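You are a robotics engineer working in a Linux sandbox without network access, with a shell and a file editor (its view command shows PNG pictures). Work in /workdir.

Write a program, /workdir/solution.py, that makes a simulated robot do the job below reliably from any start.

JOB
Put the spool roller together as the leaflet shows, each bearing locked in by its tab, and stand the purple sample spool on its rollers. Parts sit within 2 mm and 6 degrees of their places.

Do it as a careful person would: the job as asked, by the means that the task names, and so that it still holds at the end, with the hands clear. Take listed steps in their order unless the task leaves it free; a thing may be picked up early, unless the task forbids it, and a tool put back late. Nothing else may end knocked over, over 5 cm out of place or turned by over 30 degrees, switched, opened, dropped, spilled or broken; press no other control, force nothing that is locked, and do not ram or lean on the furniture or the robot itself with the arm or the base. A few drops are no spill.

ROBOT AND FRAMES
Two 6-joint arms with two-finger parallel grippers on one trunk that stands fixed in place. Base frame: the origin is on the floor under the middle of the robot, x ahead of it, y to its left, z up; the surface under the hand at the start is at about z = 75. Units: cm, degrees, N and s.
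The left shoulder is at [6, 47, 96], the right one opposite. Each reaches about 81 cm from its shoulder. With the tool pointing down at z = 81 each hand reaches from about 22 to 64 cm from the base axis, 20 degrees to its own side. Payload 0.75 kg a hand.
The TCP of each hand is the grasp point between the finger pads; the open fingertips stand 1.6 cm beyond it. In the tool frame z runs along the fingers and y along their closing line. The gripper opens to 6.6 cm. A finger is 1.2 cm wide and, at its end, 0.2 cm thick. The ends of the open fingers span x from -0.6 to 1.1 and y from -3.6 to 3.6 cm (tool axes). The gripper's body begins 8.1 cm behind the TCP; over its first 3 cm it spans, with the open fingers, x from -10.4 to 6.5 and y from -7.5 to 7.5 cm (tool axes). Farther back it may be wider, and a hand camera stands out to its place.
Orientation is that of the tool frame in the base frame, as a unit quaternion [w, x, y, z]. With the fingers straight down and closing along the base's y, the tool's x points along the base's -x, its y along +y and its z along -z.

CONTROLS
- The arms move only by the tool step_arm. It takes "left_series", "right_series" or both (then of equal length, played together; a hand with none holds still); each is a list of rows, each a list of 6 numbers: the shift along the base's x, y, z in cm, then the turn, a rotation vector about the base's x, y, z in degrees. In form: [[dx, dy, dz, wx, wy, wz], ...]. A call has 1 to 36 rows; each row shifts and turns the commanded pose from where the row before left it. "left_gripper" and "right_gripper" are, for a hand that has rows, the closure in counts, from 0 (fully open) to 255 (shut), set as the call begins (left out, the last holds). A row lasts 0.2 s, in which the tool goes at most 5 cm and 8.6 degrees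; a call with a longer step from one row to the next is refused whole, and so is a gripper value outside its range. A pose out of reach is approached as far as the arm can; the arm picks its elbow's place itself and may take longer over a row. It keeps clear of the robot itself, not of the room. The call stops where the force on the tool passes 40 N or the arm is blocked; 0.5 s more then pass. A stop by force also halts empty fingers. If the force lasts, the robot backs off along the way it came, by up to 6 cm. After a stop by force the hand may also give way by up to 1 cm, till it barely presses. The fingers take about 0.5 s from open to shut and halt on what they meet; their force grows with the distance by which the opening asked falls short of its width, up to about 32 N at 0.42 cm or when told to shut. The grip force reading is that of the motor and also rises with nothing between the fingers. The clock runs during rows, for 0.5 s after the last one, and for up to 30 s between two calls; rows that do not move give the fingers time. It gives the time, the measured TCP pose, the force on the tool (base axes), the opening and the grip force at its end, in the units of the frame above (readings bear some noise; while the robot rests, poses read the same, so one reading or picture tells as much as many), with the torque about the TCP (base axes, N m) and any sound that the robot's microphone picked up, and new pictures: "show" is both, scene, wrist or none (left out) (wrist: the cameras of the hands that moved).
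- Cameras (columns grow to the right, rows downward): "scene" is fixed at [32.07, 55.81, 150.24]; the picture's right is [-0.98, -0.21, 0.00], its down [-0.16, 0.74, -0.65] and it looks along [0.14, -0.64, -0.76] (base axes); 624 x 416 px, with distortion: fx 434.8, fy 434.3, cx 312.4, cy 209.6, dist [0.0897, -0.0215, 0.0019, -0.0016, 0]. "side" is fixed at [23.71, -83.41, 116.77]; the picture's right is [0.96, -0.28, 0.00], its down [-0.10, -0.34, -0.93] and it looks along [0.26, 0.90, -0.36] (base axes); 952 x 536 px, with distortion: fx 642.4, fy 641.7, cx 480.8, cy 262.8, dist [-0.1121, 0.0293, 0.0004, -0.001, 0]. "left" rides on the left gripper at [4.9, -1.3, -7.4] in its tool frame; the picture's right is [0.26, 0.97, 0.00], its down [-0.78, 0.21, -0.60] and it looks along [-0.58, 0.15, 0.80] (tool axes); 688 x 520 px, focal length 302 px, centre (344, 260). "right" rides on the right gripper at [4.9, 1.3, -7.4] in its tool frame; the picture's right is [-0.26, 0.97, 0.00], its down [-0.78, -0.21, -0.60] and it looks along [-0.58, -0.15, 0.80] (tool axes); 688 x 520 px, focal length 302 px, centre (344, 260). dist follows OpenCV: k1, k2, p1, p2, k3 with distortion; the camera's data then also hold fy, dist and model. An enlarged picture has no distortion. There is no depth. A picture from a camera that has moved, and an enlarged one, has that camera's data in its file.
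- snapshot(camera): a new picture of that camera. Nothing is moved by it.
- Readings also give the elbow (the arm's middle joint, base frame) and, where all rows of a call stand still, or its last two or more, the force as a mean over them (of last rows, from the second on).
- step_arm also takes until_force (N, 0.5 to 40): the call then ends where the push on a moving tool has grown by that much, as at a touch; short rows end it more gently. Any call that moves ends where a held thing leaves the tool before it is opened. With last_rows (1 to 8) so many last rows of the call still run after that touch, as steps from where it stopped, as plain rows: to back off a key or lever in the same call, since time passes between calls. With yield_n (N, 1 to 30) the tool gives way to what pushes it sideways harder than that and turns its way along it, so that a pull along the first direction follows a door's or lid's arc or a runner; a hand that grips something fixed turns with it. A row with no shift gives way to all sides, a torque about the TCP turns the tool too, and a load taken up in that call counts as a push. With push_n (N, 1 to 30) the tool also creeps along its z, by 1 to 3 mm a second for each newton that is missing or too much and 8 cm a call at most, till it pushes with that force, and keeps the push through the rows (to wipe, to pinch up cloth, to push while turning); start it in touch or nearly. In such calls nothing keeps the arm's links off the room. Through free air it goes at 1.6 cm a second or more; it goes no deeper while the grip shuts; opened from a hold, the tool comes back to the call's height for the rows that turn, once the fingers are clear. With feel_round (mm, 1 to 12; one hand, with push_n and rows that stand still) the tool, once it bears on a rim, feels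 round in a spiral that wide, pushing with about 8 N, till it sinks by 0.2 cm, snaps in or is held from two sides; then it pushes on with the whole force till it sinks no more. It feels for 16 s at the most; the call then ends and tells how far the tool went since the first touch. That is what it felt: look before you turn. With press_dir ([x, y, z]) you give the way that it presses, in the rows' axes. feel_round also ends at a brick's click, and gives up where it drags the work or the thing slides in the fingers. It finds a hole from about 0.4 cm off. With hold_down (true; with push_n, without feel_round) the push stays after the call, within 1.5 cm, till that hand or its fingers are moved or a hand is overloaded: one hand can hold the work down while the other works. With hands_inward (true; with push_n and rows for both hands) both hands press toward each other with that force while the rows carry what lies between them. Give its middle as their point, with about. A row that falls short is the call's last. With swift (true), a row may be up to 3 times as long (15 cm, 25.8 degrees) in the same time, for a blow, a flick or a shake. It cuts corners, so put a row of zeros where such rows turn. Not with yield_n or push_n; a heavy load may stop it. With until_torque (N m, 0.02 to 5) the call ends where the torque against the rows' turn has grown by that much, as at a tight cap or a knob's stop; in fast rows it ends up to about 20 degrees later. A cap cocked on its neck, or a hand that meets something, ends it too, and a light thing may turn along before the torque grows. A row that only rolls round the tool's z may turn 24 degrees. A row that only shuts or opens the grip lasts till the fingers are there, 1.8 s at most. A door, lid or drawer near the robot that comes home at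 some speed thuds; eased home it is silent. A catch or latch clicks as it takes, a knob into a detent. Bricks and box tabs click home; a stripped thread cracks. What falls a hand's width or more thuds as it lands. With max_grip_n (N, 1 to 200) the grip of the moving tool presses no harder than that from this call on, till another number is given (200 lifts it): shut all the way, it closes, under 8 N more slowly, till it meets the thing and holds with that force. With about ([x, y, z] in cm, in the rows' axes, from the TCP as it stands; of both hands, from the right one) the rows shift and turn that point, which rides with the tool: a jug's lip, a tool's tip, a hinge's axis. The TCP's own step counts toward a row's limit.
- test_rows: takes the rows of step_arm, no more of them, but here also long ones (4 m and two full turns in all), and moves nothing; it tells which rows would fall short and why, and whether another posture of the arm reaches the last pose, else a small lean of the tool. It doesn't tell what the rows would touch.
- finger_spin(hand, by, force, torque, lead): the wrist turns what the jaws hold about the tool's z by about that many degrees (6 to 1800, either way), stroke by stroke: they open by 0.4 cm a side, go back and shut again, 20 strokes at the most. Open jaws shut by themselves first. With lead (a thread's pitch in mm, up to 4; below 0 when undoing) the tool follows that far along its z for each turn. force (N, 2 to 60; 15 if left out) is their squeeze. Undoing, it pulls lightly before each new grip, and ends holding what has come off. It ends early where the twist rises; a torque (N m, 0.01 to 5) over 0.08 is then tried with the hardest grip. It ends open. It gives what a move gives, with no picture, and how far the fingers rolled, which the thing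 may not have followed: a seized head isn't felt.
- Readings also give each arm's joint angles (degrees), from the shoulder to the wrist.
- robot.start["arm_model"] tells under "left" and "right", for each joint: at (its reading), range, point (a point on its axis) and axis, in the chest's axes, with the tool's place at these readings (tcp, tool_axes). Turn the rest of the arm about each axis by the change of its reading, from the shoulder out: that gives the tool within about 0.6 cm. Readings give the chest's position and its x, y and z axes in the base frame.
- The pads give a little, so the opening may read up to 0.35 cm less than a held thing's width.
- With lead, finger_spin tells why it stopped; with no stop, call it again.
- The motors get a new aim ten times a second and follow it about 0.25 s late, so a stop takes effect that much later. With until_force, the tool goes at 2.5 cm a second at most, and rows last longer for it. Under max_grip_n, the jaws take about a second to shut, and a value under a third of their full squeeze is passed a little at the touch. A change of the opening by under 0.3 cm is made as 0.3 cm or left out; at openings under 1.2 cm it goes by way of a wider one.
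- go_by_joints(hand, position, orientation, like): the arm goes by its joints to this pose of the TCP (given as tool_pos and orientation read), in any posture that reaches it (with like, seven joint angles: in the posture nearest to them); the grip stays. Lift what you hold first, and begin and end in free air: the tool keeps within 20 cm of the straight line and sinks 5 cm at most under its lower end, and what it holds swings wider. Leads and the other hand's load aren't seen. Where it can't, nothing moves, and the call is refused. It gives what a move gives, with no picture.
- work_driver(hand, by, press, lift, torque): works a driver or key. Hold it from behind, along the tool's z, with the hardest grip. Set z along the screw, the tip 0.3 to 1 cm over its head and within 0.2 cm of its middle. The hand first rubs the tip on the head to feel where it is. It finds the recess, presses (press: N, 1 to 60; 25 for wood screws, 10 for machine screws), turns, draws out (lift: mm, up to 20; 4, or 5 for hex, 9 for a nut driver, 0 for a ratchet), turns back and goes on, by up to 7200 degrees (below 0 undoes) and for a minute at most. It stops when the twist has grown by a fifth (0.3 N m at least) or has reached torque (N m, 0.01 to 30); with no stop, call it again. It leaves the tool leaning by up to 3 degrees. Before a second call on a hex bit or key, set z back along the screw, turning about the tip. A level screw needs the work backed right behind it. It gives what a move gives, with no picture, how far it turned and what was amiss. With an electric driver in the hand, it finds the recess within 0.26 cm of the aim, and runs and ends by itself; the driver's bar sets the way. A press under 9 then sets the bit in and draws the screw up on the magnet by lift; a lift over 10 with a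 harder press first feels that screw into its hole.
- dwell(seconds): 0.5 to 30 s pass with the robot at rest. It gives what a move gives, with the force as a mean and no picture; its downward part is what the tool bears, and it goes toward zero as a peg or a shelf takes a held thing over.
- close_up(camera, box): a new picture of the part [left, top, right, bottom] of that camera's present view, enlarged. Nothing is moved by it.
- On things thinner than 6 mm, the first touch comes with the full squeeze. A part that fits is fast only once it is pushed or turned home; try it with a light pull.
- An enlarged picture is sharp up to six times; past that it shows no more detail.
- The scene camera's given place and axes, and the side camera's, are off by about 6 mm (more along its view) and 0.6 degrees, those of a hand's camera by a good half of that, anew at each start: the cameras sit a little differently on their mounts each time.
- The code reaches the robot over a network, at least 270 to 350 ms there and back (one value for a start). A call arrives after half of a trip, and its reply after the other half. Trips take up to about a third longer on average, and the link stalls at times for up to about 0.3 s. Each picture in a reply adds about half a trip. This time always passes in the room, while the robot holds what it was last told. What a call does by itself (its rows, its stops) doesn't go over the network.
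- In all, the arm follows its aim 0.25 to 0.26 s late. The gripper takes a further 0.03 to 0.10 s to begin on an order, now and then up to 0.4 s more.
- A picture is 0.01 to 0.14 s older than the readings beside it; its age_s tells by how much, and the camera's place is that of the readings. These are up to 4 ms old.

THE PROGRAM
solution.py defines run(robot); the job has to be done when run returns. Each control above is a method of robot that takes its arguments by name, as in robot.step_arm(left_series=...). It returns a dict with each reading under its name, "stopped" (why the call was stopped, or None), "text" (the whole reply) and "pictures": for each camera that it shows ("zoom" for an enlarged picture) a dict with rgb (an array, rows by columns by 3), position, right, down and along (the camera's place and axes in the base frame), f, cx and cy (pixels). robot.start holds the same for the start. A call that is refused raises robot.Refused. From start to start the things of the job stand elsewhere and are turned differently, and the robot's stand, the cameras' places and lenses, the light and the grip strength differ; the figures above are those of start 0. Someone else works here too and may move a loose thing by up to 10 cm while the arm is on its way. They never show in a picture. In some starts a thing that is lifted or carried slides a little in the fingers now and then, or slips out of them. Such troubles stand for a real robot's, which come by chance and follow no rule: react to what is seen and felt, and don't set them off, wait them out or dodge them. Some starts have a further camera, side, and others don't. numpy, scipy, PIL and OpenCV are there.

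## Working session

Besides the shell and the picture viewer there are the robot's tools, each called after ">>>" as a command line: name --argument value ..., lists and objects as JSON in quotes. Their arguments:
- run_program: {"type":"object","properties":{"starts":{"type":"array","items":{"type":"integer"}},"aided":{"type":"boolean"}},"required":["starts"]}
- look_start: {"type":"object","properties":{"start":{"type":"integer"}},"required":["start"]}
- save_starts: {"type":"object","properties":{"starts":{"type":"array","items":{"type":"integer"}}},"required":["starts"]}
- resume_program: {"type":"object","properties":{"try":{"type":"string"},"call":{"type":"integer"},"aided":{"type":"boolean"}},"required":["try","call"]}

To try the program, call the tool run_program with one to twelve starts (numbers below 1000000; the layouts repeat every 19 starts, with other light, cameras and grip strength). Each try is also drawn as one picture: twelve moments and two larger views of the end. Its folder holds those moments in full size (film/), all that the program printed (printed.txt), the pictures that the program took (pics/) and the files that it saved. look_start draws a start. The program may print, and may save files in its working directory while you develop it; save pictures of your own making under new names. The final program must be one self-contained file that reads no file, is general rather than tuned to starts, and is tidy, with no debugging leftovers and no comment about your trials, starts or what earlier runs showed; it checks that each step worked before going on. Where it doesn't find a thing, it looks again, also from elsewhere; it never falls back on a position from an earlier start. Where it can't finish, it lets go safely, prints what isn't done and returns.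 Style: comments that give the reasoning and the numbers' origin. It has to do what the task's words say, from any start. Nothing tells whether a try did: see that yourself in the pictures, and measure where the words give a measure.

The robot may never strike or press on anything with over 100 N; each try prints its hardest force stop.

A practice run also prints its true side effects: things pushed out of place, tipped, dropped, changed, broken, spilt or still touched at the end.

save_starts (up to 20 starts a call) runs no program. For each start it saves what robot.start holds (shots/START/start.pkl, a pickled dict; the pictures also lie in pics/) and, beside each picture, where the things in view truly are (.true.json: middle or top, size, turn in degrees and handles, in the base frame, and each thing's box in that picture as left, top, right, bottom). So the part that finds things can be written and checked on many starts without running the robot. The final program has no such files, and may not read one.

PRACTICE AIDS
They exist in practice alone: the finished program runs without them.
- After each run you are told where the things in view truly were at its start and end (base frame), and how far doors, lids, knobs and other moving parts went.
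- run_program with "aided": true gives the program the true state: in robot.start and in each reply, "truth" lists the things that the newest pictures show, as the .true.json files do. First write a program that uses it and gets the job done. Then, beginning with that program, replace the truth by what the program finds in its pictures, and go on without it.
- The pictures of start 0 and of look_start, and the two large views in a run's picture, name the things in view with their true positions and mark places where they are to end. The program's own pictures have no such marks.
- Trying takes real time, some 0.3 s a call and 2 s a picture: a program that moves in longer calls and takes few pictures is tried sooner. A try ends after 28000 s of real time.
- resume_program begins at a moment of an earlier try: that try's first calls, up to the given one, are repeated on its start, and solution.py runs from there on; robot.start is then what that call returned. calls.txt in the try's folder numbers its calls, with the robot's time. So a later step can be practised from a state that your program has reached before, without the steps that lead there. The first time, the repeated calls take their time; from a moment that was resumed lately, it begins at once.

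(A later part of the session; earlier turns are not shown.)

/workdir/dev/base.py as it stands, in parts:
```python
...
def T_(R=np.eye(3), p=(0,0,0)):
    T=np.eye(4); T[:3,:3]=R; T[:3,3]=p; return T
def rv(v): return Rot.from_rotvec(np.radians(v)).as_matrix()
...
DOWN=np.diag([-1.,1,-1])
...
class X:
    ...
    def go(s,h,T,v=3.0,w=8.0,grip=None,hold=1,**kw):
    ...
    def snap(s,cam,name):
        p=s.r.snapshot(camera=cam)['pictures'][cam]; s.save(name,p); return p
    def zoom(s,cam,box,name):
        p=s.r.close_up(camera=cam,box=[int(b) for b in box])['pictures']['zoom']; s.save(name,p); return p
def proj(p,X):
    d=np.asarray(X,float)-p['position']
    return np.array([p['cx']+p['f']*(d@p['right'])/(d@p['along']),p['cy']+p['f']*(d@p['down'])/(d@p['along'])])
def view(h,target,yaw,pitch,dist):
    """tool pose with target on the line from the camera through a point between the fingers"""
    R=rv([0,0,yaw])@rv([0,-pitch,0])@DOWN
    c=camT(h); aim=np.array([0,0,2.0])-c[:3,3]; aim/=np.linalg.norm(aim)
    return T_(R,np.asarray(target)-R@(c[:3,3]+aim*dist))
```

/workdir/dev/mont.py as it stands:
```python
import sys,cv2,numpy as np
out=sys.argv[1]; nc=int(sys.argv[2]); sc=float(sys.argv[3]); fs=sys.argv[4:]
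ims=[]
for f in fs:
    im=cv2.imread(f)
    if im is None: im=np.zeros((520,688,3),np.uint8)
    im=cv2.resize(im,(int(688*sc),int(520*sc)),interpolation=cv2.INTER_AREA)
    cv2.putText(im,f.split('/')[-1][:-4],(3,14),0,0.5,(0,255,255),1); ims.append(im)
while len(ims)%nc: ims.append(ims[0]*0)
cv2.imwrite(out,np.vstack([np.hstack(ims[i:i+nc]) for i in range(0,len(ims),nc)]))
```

View /tmp/m.png

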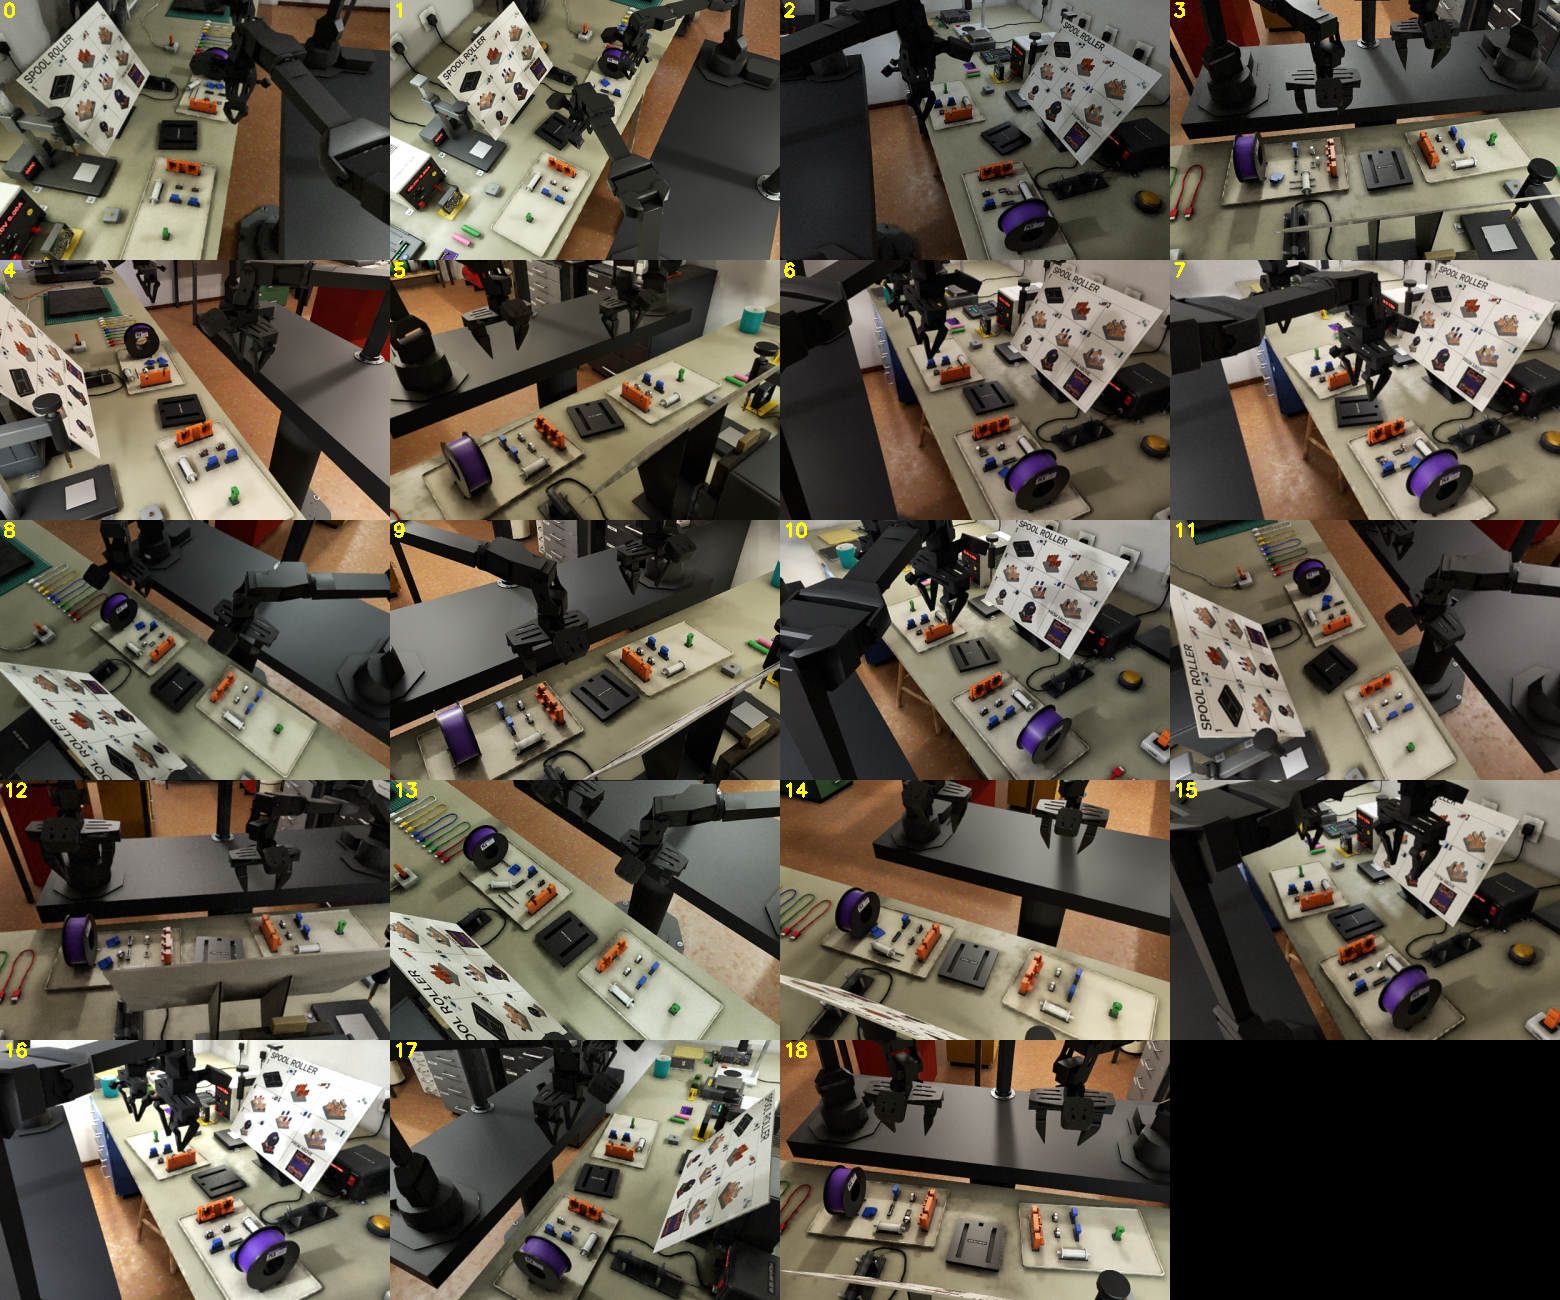

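```bash
cd /workdir; cat >> dev/base.py <<'E'
SH={'left':np.array([6,47,96.]),'right':np.array([6,-47,96.])}
def ik(h,T):
    W=T[:3,3]-20*T[:3,2]-SH[h]; hd=np.arctan2(W[1],W[0]); r=np.hypot(W[0],W[1]); d=np.hypot(r,W[2])
    L1,L2=30.594,30.0
    c=(d*d-L1*L1-L2*L2)/(2*L1*L2)
    if abs(c)>1: return None
    e=np.arccos(c); a=np.arctan2(r,W[2])-np.arctan2(L2*np.sin(e),L1+L2*c)
    q2=np.degrees(a)-11.31; q4=np.degrees(e)+11.31
    M=(rv([0,0,np.degrees(hd)])@rv([0,q2+q4,0])).T@T[:3,:3]
    q6=np.degrees(np.arccos(np.clip(M[2,2],-1,1))); a5=np.degrees(np.arctan2(M[1,2],M[0,2])); a7=np.degrees(np.arctan2(M[2,1],-M[2,0]))
    s=1 if h=='right' else -1
    return np.array([s*np.degrees(hd),q2,0,q4,s*a5,q6,s*a7])
def ok(h,T):
    q=ik(h,T)
    return q is not None and q[1]<66 and q[3]>28 and q[3]<160 and 15<q[5]<120 and abs(q[4])<100 and abs(q[6])<168
E
cat > dev/e2.py <<'E'
def run(robot):
    x=X(robot)
    def shot(h,name,target,yaw,pitch,dist,half):
        T=view(h,target,yaw,pitch,dist)
        while T[2,3]<83.5: dist+=.5; T=view(h,target,yaw,pitch,dist)
        if not ok(h,T): print('no',name,ik(h,T)); return
        x.go(h,T,hold=2)
        p=x.snap(h,name)
        u=proj(p,target); r=max(half*302/dist,44)
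        x.zoom(h,[max(0,u[0]-r*1.32),max(0,u[1]-r),min(688,u[0]+r*1.32),min(520,u[1]+r)],name+'z')
    tr={}
    for t in robot.start['truth']: tr.setdefault(t['name'],[]).append(np.array(t['centre']))
    for k in tr: tr[k].sort(key=lambda c:-c[1])
    if tr['side frame'][0][1]>15:
        h='left'; x.go('right',T_(DOWN,[35,-30,104]))
        for nm,c,half,vs in [('f',tr['side frame'][0],5,[(0,-28),(0,10),(0,30),(-45,25),(-90,40),(-90,15),(-90,-10),(-90,-29),(-135,15),(-90,0),(0,0),(45,10),(90,10)]),
            ('t',tr['locking tab'][0],2.8,[(90,10),(45,20),(0,35),(0,-28),(-45,30),(-90,35)]),
            ('b',tr['small bearing'][0],2.5,[(-90,15),(0,30),(0,-28)]),
            ('r',tr['roller'][0],4,[(0,-28),(0,15),(-90,25)]),
            ('g',tr['filament guide'][0],3.5,[(-90,30),(0,40),(0,-28),(45,20)])]:
            for i,(y,p) in enumerate(vs): shot(h,f'{nm}{i}',c,y,p,15,half)
    else:
        h='right'; x.go('left',T_(DOWN,[35,30,104]))
        for nm,c,half,vs in [('a',tr['roller base'][0],7.5,[(0,-28),(0,10),(45,10),(90,0),(90,-28),(135,0),(-45,0)]),
            ('s',tr['sample spool'][0],8,[(0,-28),(0,10),(-90,20),(90,10)])]:
            for i,(y,p) in enumerate(vs): shot(h,f'{nm}{i}',c,y,p,18 if nm=='a' else 26,half)
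        for i,(y,g) in enumerate([(0,0),(90,0),(90,255),(0,255)]):
            x.go(h,T_(rv([0,0,y])@DOWN,[38,-30,100]),grip=g,hold=4)
            x.snap(h,f'h{i}')
            p=x.snap('side',f'hs{i}'); u=proj(p,[38,-30,106])
            x.zoom('side',[max(0,u[0]-200),max(0,u[1]-140),min(952,u[0]+200),min(536,u[1]+140)],f'hs{i}z')
E
cat dev/base.py dev/e2.py > solution.py
```

```text
(no output)
```

>>> run_program --starts '[1,5]' --aided true

```text
start 1: the program ran to its end; ended at 112 s after 85 calls; force stops 0; side effects: none; picture: runs/004_start1/film.png
truly, at the start (base frame, cm): roller base middle [55.2, 6.9, 75.7], turned 79.0 degrees; side frame middle [45.3, 22.1, 77.9], turned 88.0 degrees; roller middle [51.8, 30.2, 76.7], turned -92.0 degrees; small bearing middle [40.5, 27.6, 76.5], turned -92.0 degrees; locking tab middle [40.2, 32.4, 77.2], turned -92.0 degrees; small bearing middle [45.5, 27.4, 76.5], turned -92.0 degrees; locking tab middle [45.7, 32.2, 77.2], turned -92.0 degrees; side frame middle [46.4, -9.5, 77.9], turned -86.0 degrees; roller middle [53.1, -17.5, 76.7], turned -86.0 degrees; small bearing middle [41.7, -15.2, 76.5], turned -86.0 degrees; locking tab middle [41.6, -20.0, 77.2], turned -86.0 degrees; small bearing middle [45.7, -16.8, 76.5], turned 98.0 degrees; locking tab middle [48.8, -24.0, 75.9], turned -21.0 degrees; filament guide middle [46.0, 42.4, 77.7], turned -92.0 degrees; sample spool middle [47.9, -30.6, 82.0], turned -86.0 degrees; roller tray middle [45.7, 34.4, 75.6], turned -92.0 degrees
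truly, at the end (base frame, cm): roller base middle [55.2, 6.9, 75.7], turned 79.0 degrees; side frame middle [45.3, 22.1, 77.9], turned 88.0 degrees; roller middle [51.8, 30.2, 76.7], turned -92.0 degrees; small bearing middle [40.5, 27.6, 76.5], turned -92.0 degrees; locking tab middle [40.2, 32.4, 77.2], turned -92.0 degrees; small bearing middle [45.5, 27.4, 76.5], turned -92.0 degrees; locking tab middle [45.7, 32.2, 77.2], turned -92.0 degrees; side frame middle [46.4, -9.5, 77.9], turned -86.0 degrees; roller middle [53.1, -17.5, 76.7], turned -86.0 degrees; small bearing middle [41.7, -15.2, 76.5], turned -86.0 degrees; locking tab middle [41.6, -20.0, 77.2], turned -86.0 degrees; small bearing middle [45.7, -16.8, 76.5], turned 98.0 degrees; locking tab middle [48.8, -24.0, 75.9], turned -21.0 degrees; filament guide middle [46.0, 42.4, 77.7], turned -92.0 degrees; sample spool middle [47.9, -30.6, 82.0], turned -86.0 degrees; roller tray middle [45.7, 34.4, 75.6], turned -92.0 degrees
66] err [-0.44 -0.12 -0.01] [ 2.09  0.32 -0.87] F [-4.7, 3.2, 1.1] J [39.4, 39.5, 0.0, 74.4, -9.6, 74.1, 131.7] gap 6.61
left t 52.7 cmd [40.91 28.53 83.75] err [-0.27 -0.3  -0.46] [ 1.86  0.5  -0.12] F [3.5, -2.6, -1.1] J [33.3, 24.1, 0.0, 103.0, -11.0, 60.3, 129.2] gap 6.61
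left t 56.5 cmd [36.77 27.8  83.65] err [-0.05  0.   -0.13] [ 1.05 -0.43  0.43] F [3.5, -3.5, -1.9] J [43.4, 16.2, 0.0, 118.2, -28.3, 49.3, 108.1] gap 6.61
left t 60.2 cmd [29.96 31.14 83.56] err [ 0.02 -0.08  0.51] [-0.18 -0.38 -0.18] F [2.5, -2.1, -0.6] J [51.9, -2.1, 0.0, 151.5, -77.0, 27.6, 121.3] gap 6.61
left t 64.3 cmd [41.18 31.81 83.75] err [-0.38 -0.08  0.26] [-0.22 -0.34  0.53] F [-4.6, 0.7, 1.0] J [18.9, 33.1, 0.0, 89.6, 9.1, 83.7, 16.2] gap 6.61
left t 69.2 cmd [33.51 37.57 83.63] err [-0.12 -0.23  0.44] [-1.17  0.66 -0.82] F [3.3, -0.6, -0.7] J [5.9, -3.4, 0.0, 149.9, 64.3, 22.2, -98.0] gap 6.61
left t 73.0 cmd [38.94 42.64 83.56] err [-0.33 -0.32  0.38] [-1.15  1.96 -0.53] F [-1.9, -1.7, 1.4] J [-12.0, 17.2, 0.0, 122.4, 41.6, 59.0, -129.9] gap 6.61
left t 76.3 cmd [39.61 33.03 83.79] err [-0.49  0.04  0.07] [-0.77  2.42 -0.24] F [-1.8, 0.3, -0.5] J [14.1, 14.2, 0.0, 119.0, 21.6, 47.4, -90.7] gap 6.61
left t 81.2 cmd [30.86 26.34 83.73] err [-0.14  0.41  0.4 ] [-0.1  -0.49 -0.5 ] F [-1.0, 2.8, 0.8] J [54.1, 2.7, 0.0, 141.6, -57.5, 28.8, 103.4] gap 6.61
left t 85.4 cmd [41.48 26.95 83.55] err [-0.26  0.03  0.3 ] [-0.11  0.02  0.5 ] F [-4.7, 1.5, 0.9] J [24.1, 37.0, 0.0, 82.8, 11.3, 86.1, 21.0] gap 6.61
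left t 88.8 cmd [52.78 29.55 83.75] err [-0.21 -0.21  0.16] [-0.33  0.24  0.56] F [-9.4, 3.7, 0.4] J [17.3, 60.1, 0.0, 38.0, 9.2, 108.7, 18.6] gap 6.61
left t 92.7 cmd [46.71 29.37 83.62] err [-0.08  0.11 -0.36] [-0.17  0.64 -0.48] F [3.4, -2.0, -1.9] J [26.0, 21.6, 0.0, 108.0, -9.8, 37.7, 32.6] gap 6.61
left t 97.6 cmd [50.79 37.6  83.54] err [-0.49 -0.23  0.23] [-1.09  2.15 -0.39] F [-5.1, -0.6, 1.1] J [1.1, 30.6, 0.0, 94.2, 30.3, 60.8, -105.2] gap 6.61
left t 101.3 cmd [45.05 49.95 83.6 ] err [-0.05 -0.4  -0.19] [-1.1   2.16 -0.41] F [4.8, 1.2, -2.5] J [-17.9, 27.1, 0.0, 103.5, 31.7, 65.8, -125.4] gap 6.61
no g1 [  21.12   -2.99    0.    159.07 -135.73   19.38  153.88]
left t 106.3 cmd [46.97 41.87 83.75] err [-0.24  0.04  0.24] [-0.72  0.24  0.42] F [-5.1, 0.3, -0.3] J [5.4, 39.6, 0.0, 77.6, 3.4, 90.9, 4.8] gap 6.61
left t 110.6 cmd [42.79 38.1  83.81] err [-0.18 -0.05  0.03] [ 0.8   0.31 -0.59] F [4.0, -1.3, -1.6] J [23.7, 14.6, 0.0, 119.8, -29.0, 42.2, 89.1] gap 6.61

start 5: the program ran to its end; ended at 72 s after 50 calls; force stops 0; side effects: none; picture: runs/004_start5/film.png
truly, at the start (base frame, cm): roller base middle [41.5, -13.9, 75.7], turned -107.0 degrees; side frame middle [43.7, 0.8, 77.9], turned 89.0 degrees; roller middle [50.0, 9.0, 76.7], turned -91.0 degrees; small bearing middle [38.7, 6.2, 76.5], turned -91.0 degrees; locking tab middle [38.4, 11.0, 77.2], turned -91.0 degrees; small bearing middle [43.7, 6.1, 76.5], turned -91.0 degrees; locking tab middle [43.9, 10.9, 77.2], turned -91.0 degrees; side frame middle [41.0, -29.1, 77.9], turned -87.0 degrees; roller middle [47.6, -37.2, 76.7], turned -87.0 degrees; small bearing middle [36.2, -34.7, 76.5], turned -87.0 degrees; locking tab middle [36.0, -39.5, 77.2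], turned -87.0 degrees; small bearing middle [41.2, -34.4, 76.5], turned -87.0 degrees; locking tab middle [41.5, -39.2, 77.2], turned -87.0 degrees; filament guide middle [44.1, 21.1, 77.7], turned -91.0 degrees; sample spool middle [42.1, -50.2, 82.0], turned -87.0 degrees; roller tray middle [43.9, 13.1, 75.6], turned -91.0 degrees
truly, at the end (base frame, cm): roller base middle [41.5, -13.9, 75.7], turned -107.0 degrees; side frame middle [43.7, 0.8, 77.9], turned 89.0 degrees; roller middle [50.0, 9.0, 76.7], turned -91.0 degrees; small bearing middle [38.7, 6.2, 76.5], turned -91.0 degrees; locking tab middle [38.4, 11.0, 77.2], turned -91.0 degrees; small bearing middle [43.7, 6.1, 76.5], turned -91.0 degrees; locking tab middle [43.9, 10.9, 77.2], turned -91.0 degrees; side frame middle [41.0, -29.1, 77.9], turned -87.0 degrees; roller middle [47.6, -37.2, 76.7], turned -87.0 degrees; small bearing middle [36.2, -34.7, 76.5], turned -87.0 degrees; locking tab middle [36.0, -39.5, 77.2], turned -87.0 degrees; small bearing middle [41.2, -34.4, 76.5], turned -87.0 degrees; locking tab middle [41.5, -39.2, 77.2], turned -87.0 degrees; filament guide middle [44.1, 21.1, 77.7], turned -91.0 degrees; sample spool middle [42.1, -50.2, 82.0], turned -87.0 degrees; spool tray middle [41.6, -41.4, 75.6], turned -87.0 degrees
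left t 3.0 cmd [ 35.  30. 104.] err [ 0.33 -0.4   0.48] [-0.69  0.23  0.11] F [3.1, -2.4, 1.1] J [30.2, -3.5, 0.0, 97.1, 0.8, 86.3, 30.2] gap 6.6
right t 6.2 cmd [ 42.5  -13.01  84.73] err [-0.04 -0.35 -0.41] [-0.53  0.13 -0.22] F [-6.2, -4.5, -0.3] J [36.4, 54.0, 0.0, 49.3, 16.2, 99.8, 36.2] gap 6.6
right t 9.5 cmd [ 36.42 -12.95  83.82] err [-0.17 -0.33 -0.92] [-1.04  0.6   0.02] F [2.1, 3.3, -1.3] J [51.6, 27.2, 0.0, 98.1, -10.4, 50.2, 57.8] gap 6.6
right t 13.0 cmd [ 37.24 -16.82  83.82] err [-0.24 -0.1  -0.74] [-0.5   1.1  -0.01] F [2.4, 2.3, -0.9] J [43.9, 22.0, 0.0, 106.8, 0.8, 42.4, -1.7] gap 6.6
right t 16.5 cmd [ 40.61 -17.26  84.14] err [-0.43 -0.05 -0.23] [-0.16  1.62  0.  ] F [-3.5, -2.5, 1.0] J [40.6, 29.5, 0.0, 91.3, 1.0, 60.6, -50.0] gap 6.6
right t 19.6 cmd [ 40.61 -12.9   84.73] err [-0.13 -0.16 -0.3 ] [ 0.24  1.53 -0.22] F [-4.5, -4.4, 0.3] J [51.1, 50.3, 0.0, 56.3, -16.1, 96.4, -37.8] gap 6.6
right t 23.3 cmd [ 43.24 -16.9   84.14] err [-0.23 -0.13 -1.  ] [-1.1   2.44 -0.43] F [3.4, 2.7, -1.9] J [38.7, 34.9, 0.0, 83.1, 0.7, 64.5, -96.3] gap 6.6
right t 30.3 cmd [ 39.76 -10.9   84.14] err [ 0.01 -0.26 -0.27] [-1.13 -0.03 -0.18] F [-1.2, -0.9, 0.4] J [47.0, 36.0, 0.0, 79.5, -0.8, 65.3, 92.5] gap 6.6
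right t 35.4 cmd [ 43.16 -48.34  98.97] err [-0.02  0.41 -0.04] [ 0.36  0.38 -0.44] F [-3.9, 0.6, -0.2] J [-1.3, 22.7, 0.0, 76.7, -0.2, 109.1, -1.1] gap 6.6
right t 38.7 cmd [ 32.49 -48.34  96.03] err [0.13 0.28 0.13] [0.32 0.36 0.26] F [2.7, 0.5, 0.5] J [-3.0, -20.3, 0.0, 130.5, 1.1, 60.3, -3.7] gap 6.6
right t 43.4 cmd [ 43.96 -38.3   94.15] err [-0.1  -0.05 -0.19] [-1.1   0.95  0.24] F [-3.1, -1.2, 0.1] J [22.6, 14.7, 0.0, 96.7, -19.4, 78.5, 117.7] gap 6.6
right t 50.2 cmd [ 40.24 -59.81  96.03] err [-0.04  0.47 -0.23] [ 1.03  1.48 -0.2 ] F [-2.8, 2.4, -0.8] J [-25.0, 7.6, 0.0, 101.0, 9.6, 77.6, -117.3] gap 6.6
right t 55.3 cmd [ 38. -30. 100.] err [-0.03 -0.08 -0.22] [-0.23  0.34  0.  ] F [-2.4, -1.9, -0.6] J [28.0, 1.8, 0.0, 99.8, -0.1, 78.8, 27.9] gap 6.6
right t 61.0 cmd [ 38. -30. 100.] err [-0.16 -0.01 -0.24] [ 0.16  1.62 -0.32] F [-3.7, -1.2, -1.0] J [27.6, 2.4, 0.0, 99.2, 0.9, 79.8, -62.4] gap 6.6
right t 64.9 cmd [ 38. -30. 100.] err [-0.11  0.   -0.22] [0.16 1.62 0.16] F [-2.9, -1.0, -1.3] J [27.6, 2.4, 0.0, 99.1, 0.9, 79.8, -62.8] gap 0.0
right t 70.5 cmd [ 38. -30. 100.] err [ 0.24 -0.01 -0.31] [-0.23  0.34  0.  ] F [1.2, -0.6, 0.7] J [27.9, 2.4, 0.0, 99.2, -0.1, 78.8, 27.9] gap 0.0
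```

```bash
cd /workdir/runs/004_start1; ls *z.png; python3 ../../dev/mont.py /tmp/m.png 2 1 f4z.png f5z.png f7z.png f0z.png f2z.png f3z.png;  python3 ../../dev/mont.py /tmp/m2.png 3 0.7 t0z.png t1z.png t2z.png t3z.png t5z.png b0z.png r0z.png r2z.png g0z.png g2z.png g3z.png b1z.png
```

```text
b0z.png
b1z.png
b2z.png
f0z.png
f10z.png
f11z.png
f12z.png
f1z.png
f2z.png
f3z.png
f4z.png
f5z.png
f6z.png
f7z.png
f8z.png
f9z.png
g0z.png
g2z.png
g3z.png
r0z.png
r1z.png
r2z.png
t0z.png
t1z.png
t2z.png
t3z.png
t4z.png
t5z.png
```

View /tmp/m.png

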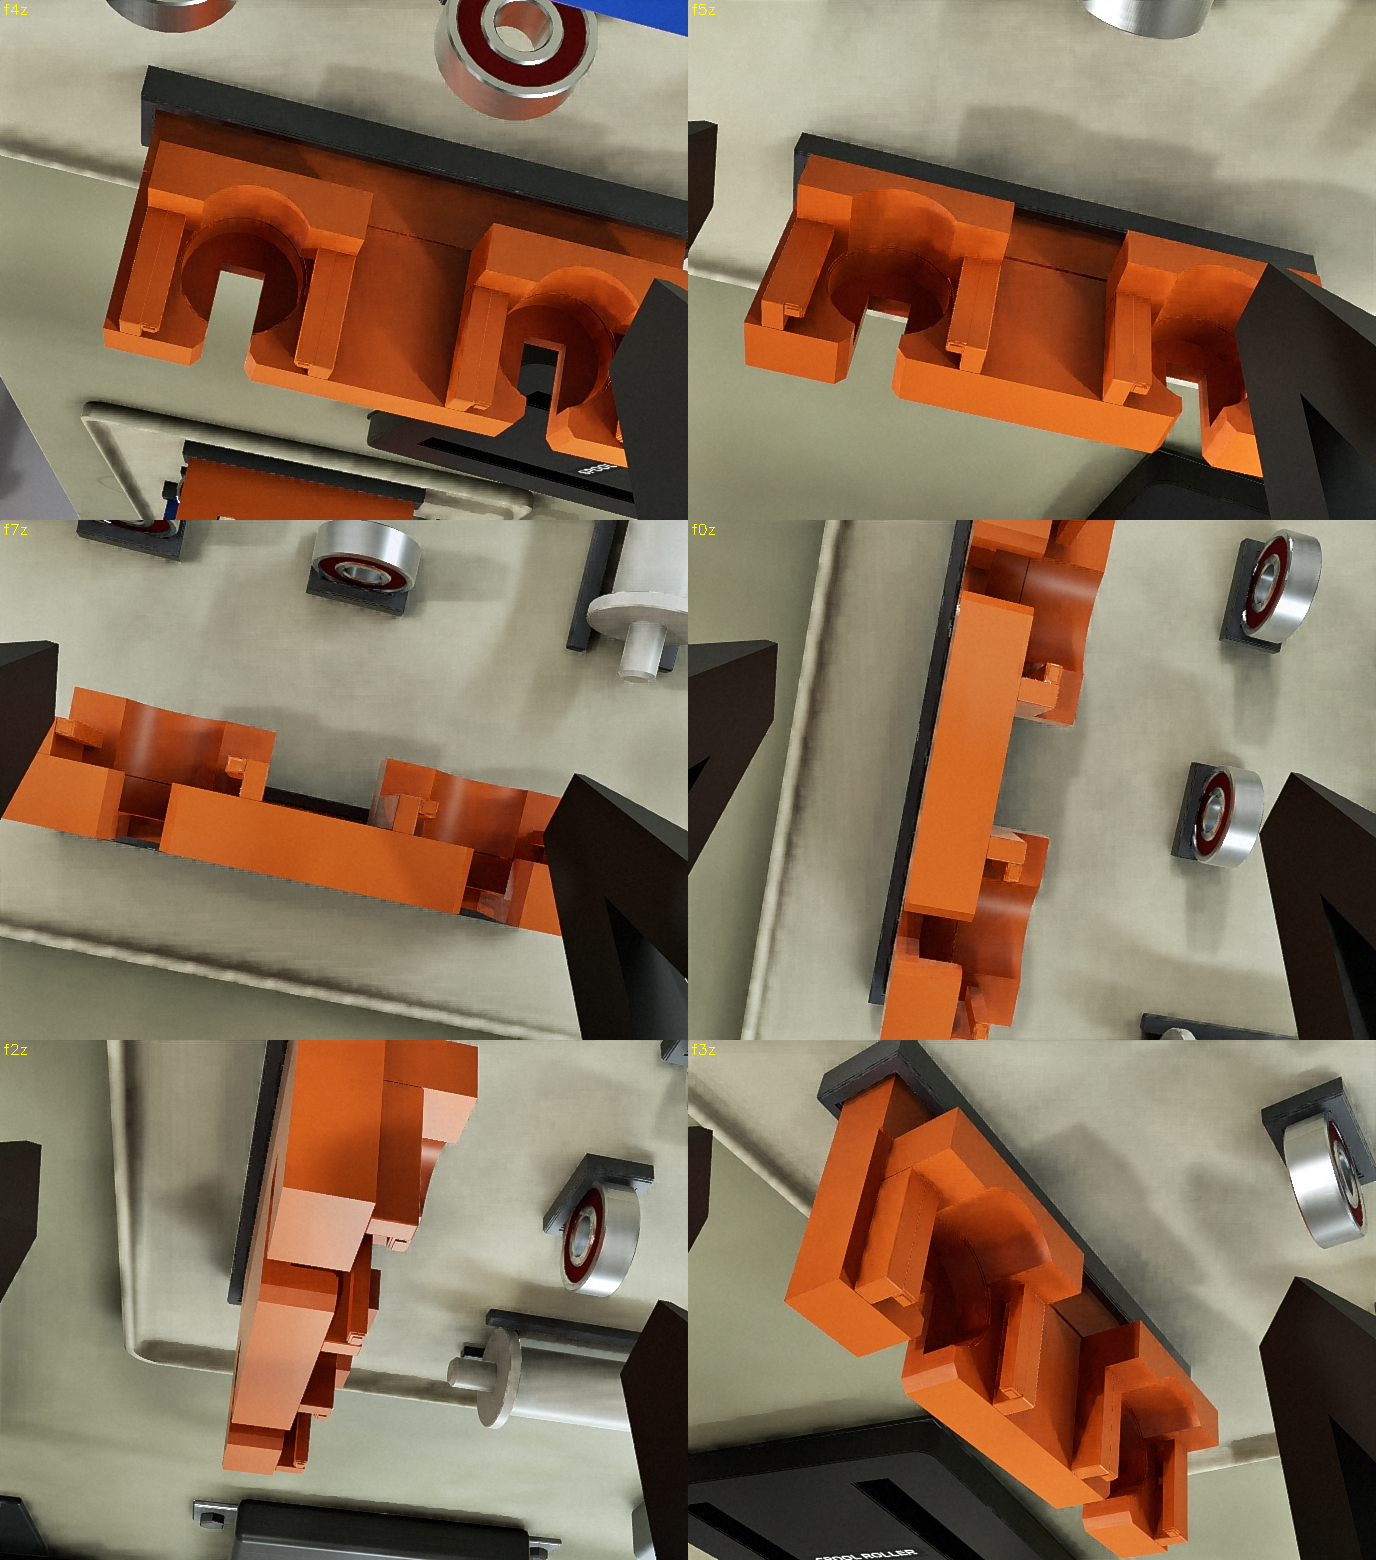

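View /tmp/m2.png

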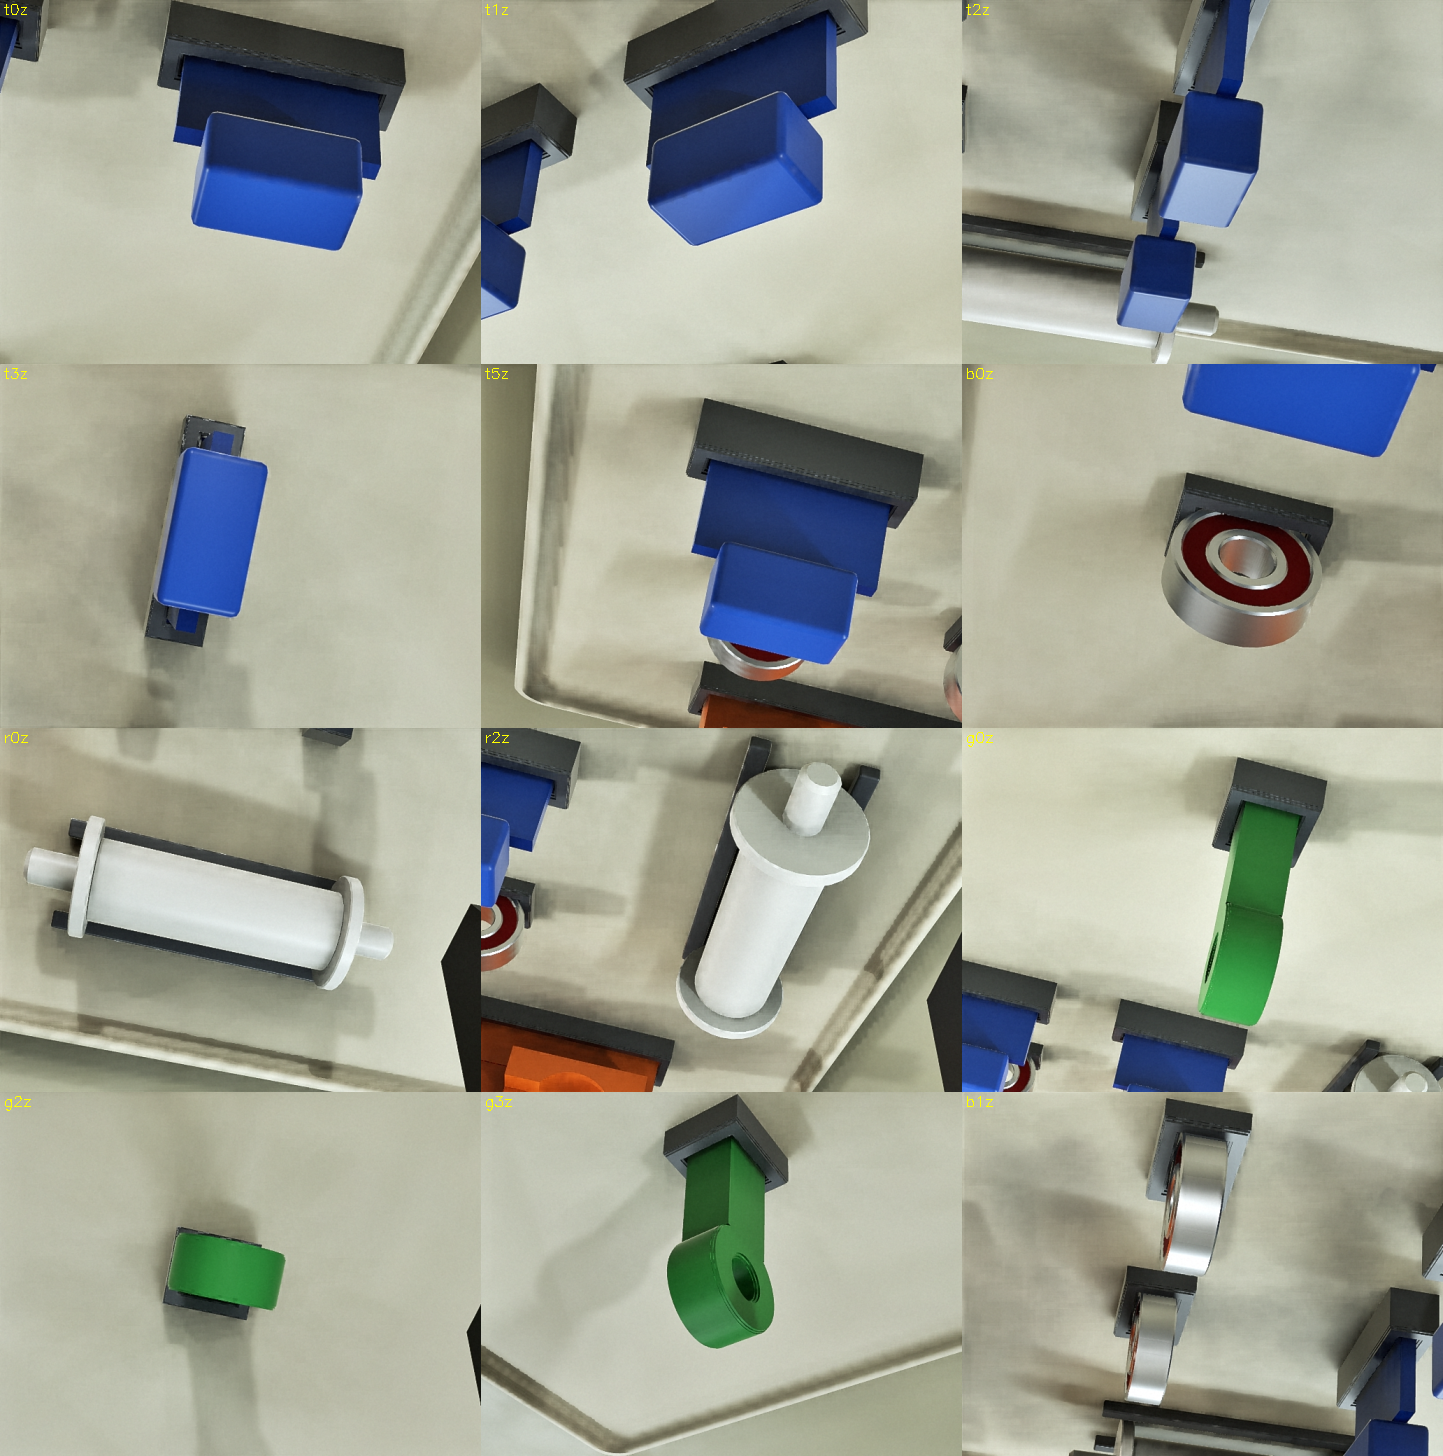

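```bash
cd /workdir/runs/004_start5; python3 ../../dev/mont.py /tmp/m.png 3 0.7 a0z.png a2z.png a4z.png s0z.png s1z.png s3z.png h0.png h2.png a1.png; python3 - <<'E'
import cv2,numpy as np
a=[cv2.resize(cv2.imread(f'hs{i}z.png'),None,fx=.75,fy=.75) for i in range(4)]
a=[np.clip((x/255.)**0.5*255,0,255).astype(np.uint8) for x in a]
cv2.imwrite('/tmp/m2.png',np.vstack([np.hstack(a[:2]),np.hstack(a[2:])]))
E
```

```text
(no output)
```

View /tmp/m.png

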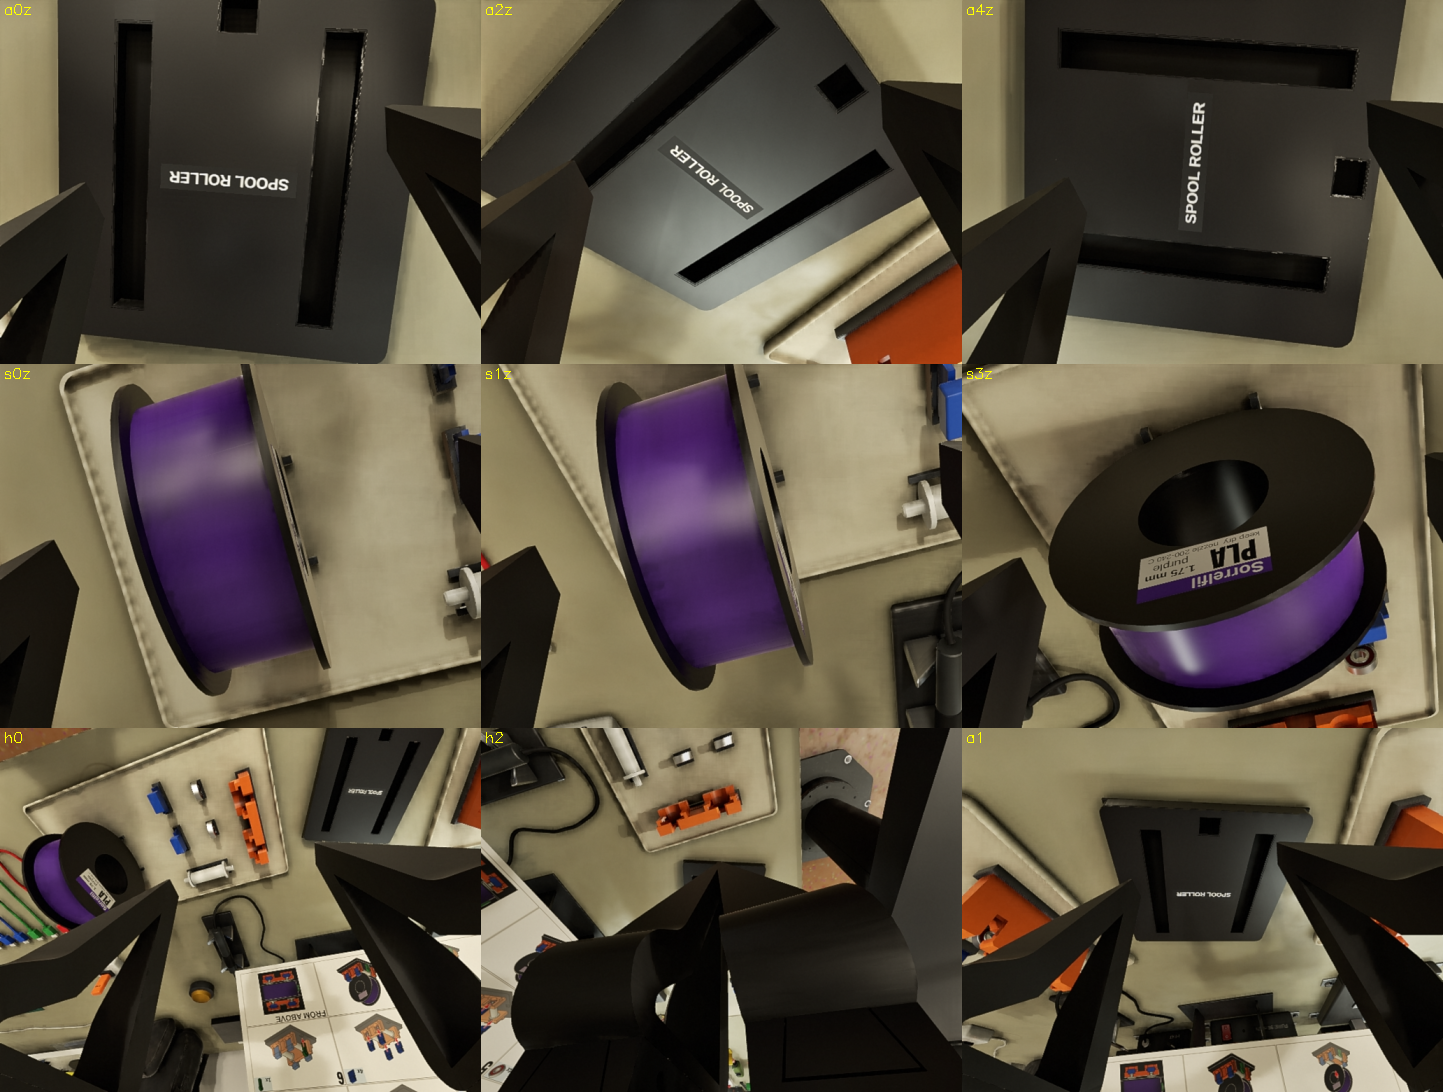

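View /tmp/m2.png

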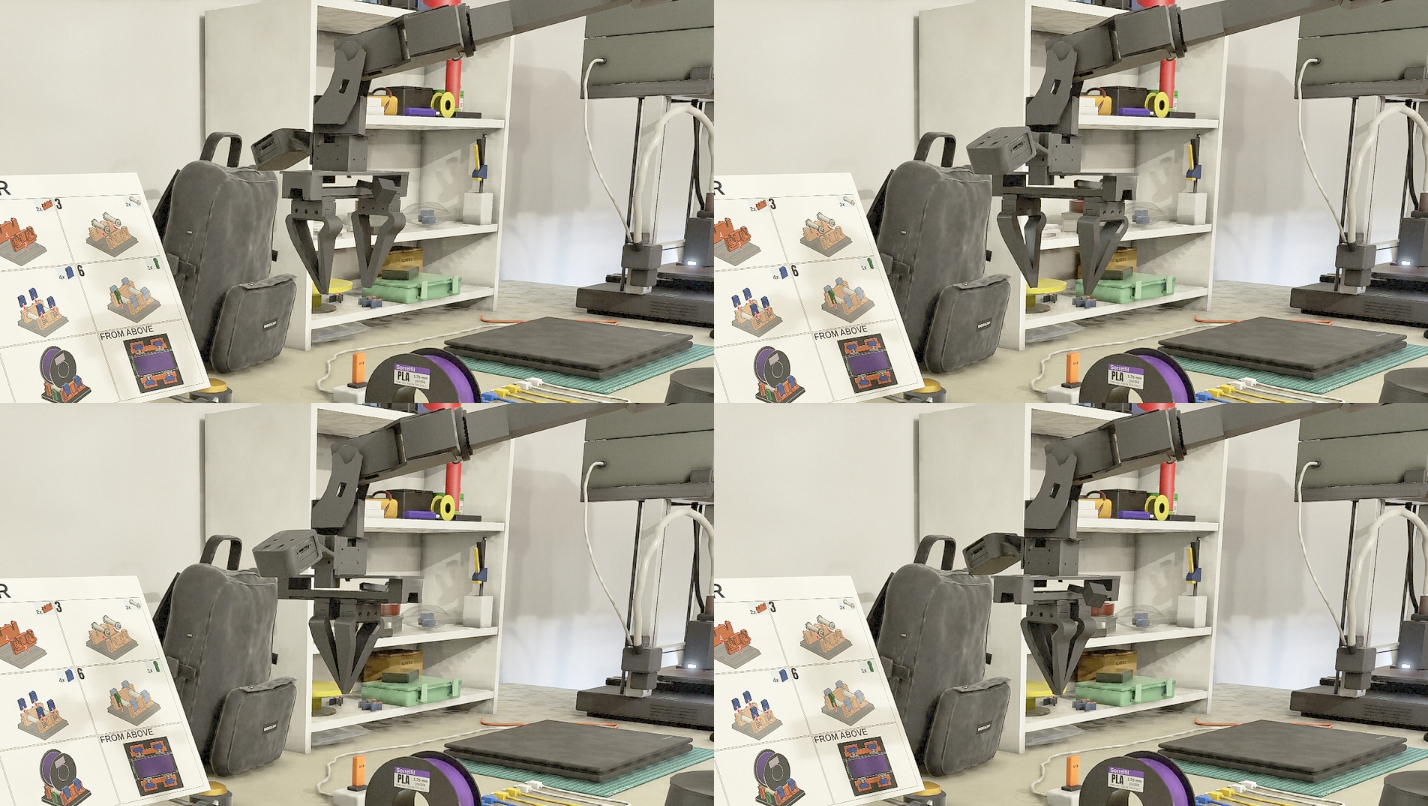

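```bash
cd /workdir; stat -c '%y %n' runs/004_start1/solution.py runs/004_start1/f0.png runs/004_start1/g3z.png runs/004_start1/film.png runs/004_start5/a0.png runs/004_start5/hs3z.png; cat > dev/geo.py <<'E'
import numpy as np, cv2, pickle
from scipy.spatial.transform import Rotation
np.set_printoptions(precision=3, suppress=True, linewidth=170)
def rot(v): return Rotation.from_rotvec(np.radians(v)).as_matrix()
def rotvec(R): return np.degrees(Rotation.from_matrix(R).as_rotvec())
def pose(R=np.eye(3), p=(0,0,0)):
    T=np.eye(4); T[:3,:3]=R; T[:3,3]=p; return T
def inv(T): return pose(T[:3,:3].T,-T[:3,:3].T@T[:3,3])
def app(T,P): return np.asarray(P)@T[:3,:3].T+T[:3,3]
def load(name):
    d=pickle.load(open(name+'.pkl','rb')); d['rgb']=cv2.imread(name+'.png')[:,:,::-1].copy()
    R=Rotation.from_matrix(np.c_[d['right'],d['down'],d['along']]).as_matrix()
    d['T']=pose(R,d['position']); return d
def prj(d,Pc): return Pc[...,:2]/Pc[...,2:]*d['f']+[d['cx'],d['cy']]
E
cd runs/004_start1; python3 - <<'E'
import cv2,numpy as np
def grid(f,box,sc):
    im=cv2.imread(f)[box[1]:box[3],box[0]:box[2]]
    im=cv2.resize(im,None,fx=sc,fy=sc,interpolation=cv2.INTER_CUBIC)
    for x in range((box[0]//50+1)*50,box[2],50):
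        cv2.line(im,((x-box[0])*sc,0),((x-box[0])*sc,12),(255,0,0),1); cv2.putText(im,str(x),((x-box[0])*sc-12,26),0,0.45,(255,0,0),1)
    for y in range((box[1]//50+1)*50,box[3],50):
        cv2.line(im,(0,(y-box[1])*sc),(12,(y-box[1])*sc),(255,0,0),1); cv2.putText(im,str(y),(14,(y-box[1])*sc+4),0,0.45,(255,0,0),1)
    return im
cv2.imwrite('/tmp/m.png',np.hstack([grid('f4z.png',(90,90,400,400),2),grid('f3z.png',(80,10,400,320),2)]))
E
```

```text
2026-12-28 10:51:28.874124947 +0000 runs/004_start1/solution.py
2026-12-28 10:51:34.216006910 +0000 runs/004_start1/f0.png
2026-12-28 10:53:04.172010704 +0000 runs/004_start1/g3z.png
1970-01-01 00:00:00.000000000 +0000 runs/004_start1/film.png
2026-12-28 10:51:35.388006959 +0000 runs/004_start5/a0.png
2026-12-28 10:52:32.688009376 +0000 runs/004_start5/hs3z.png
```

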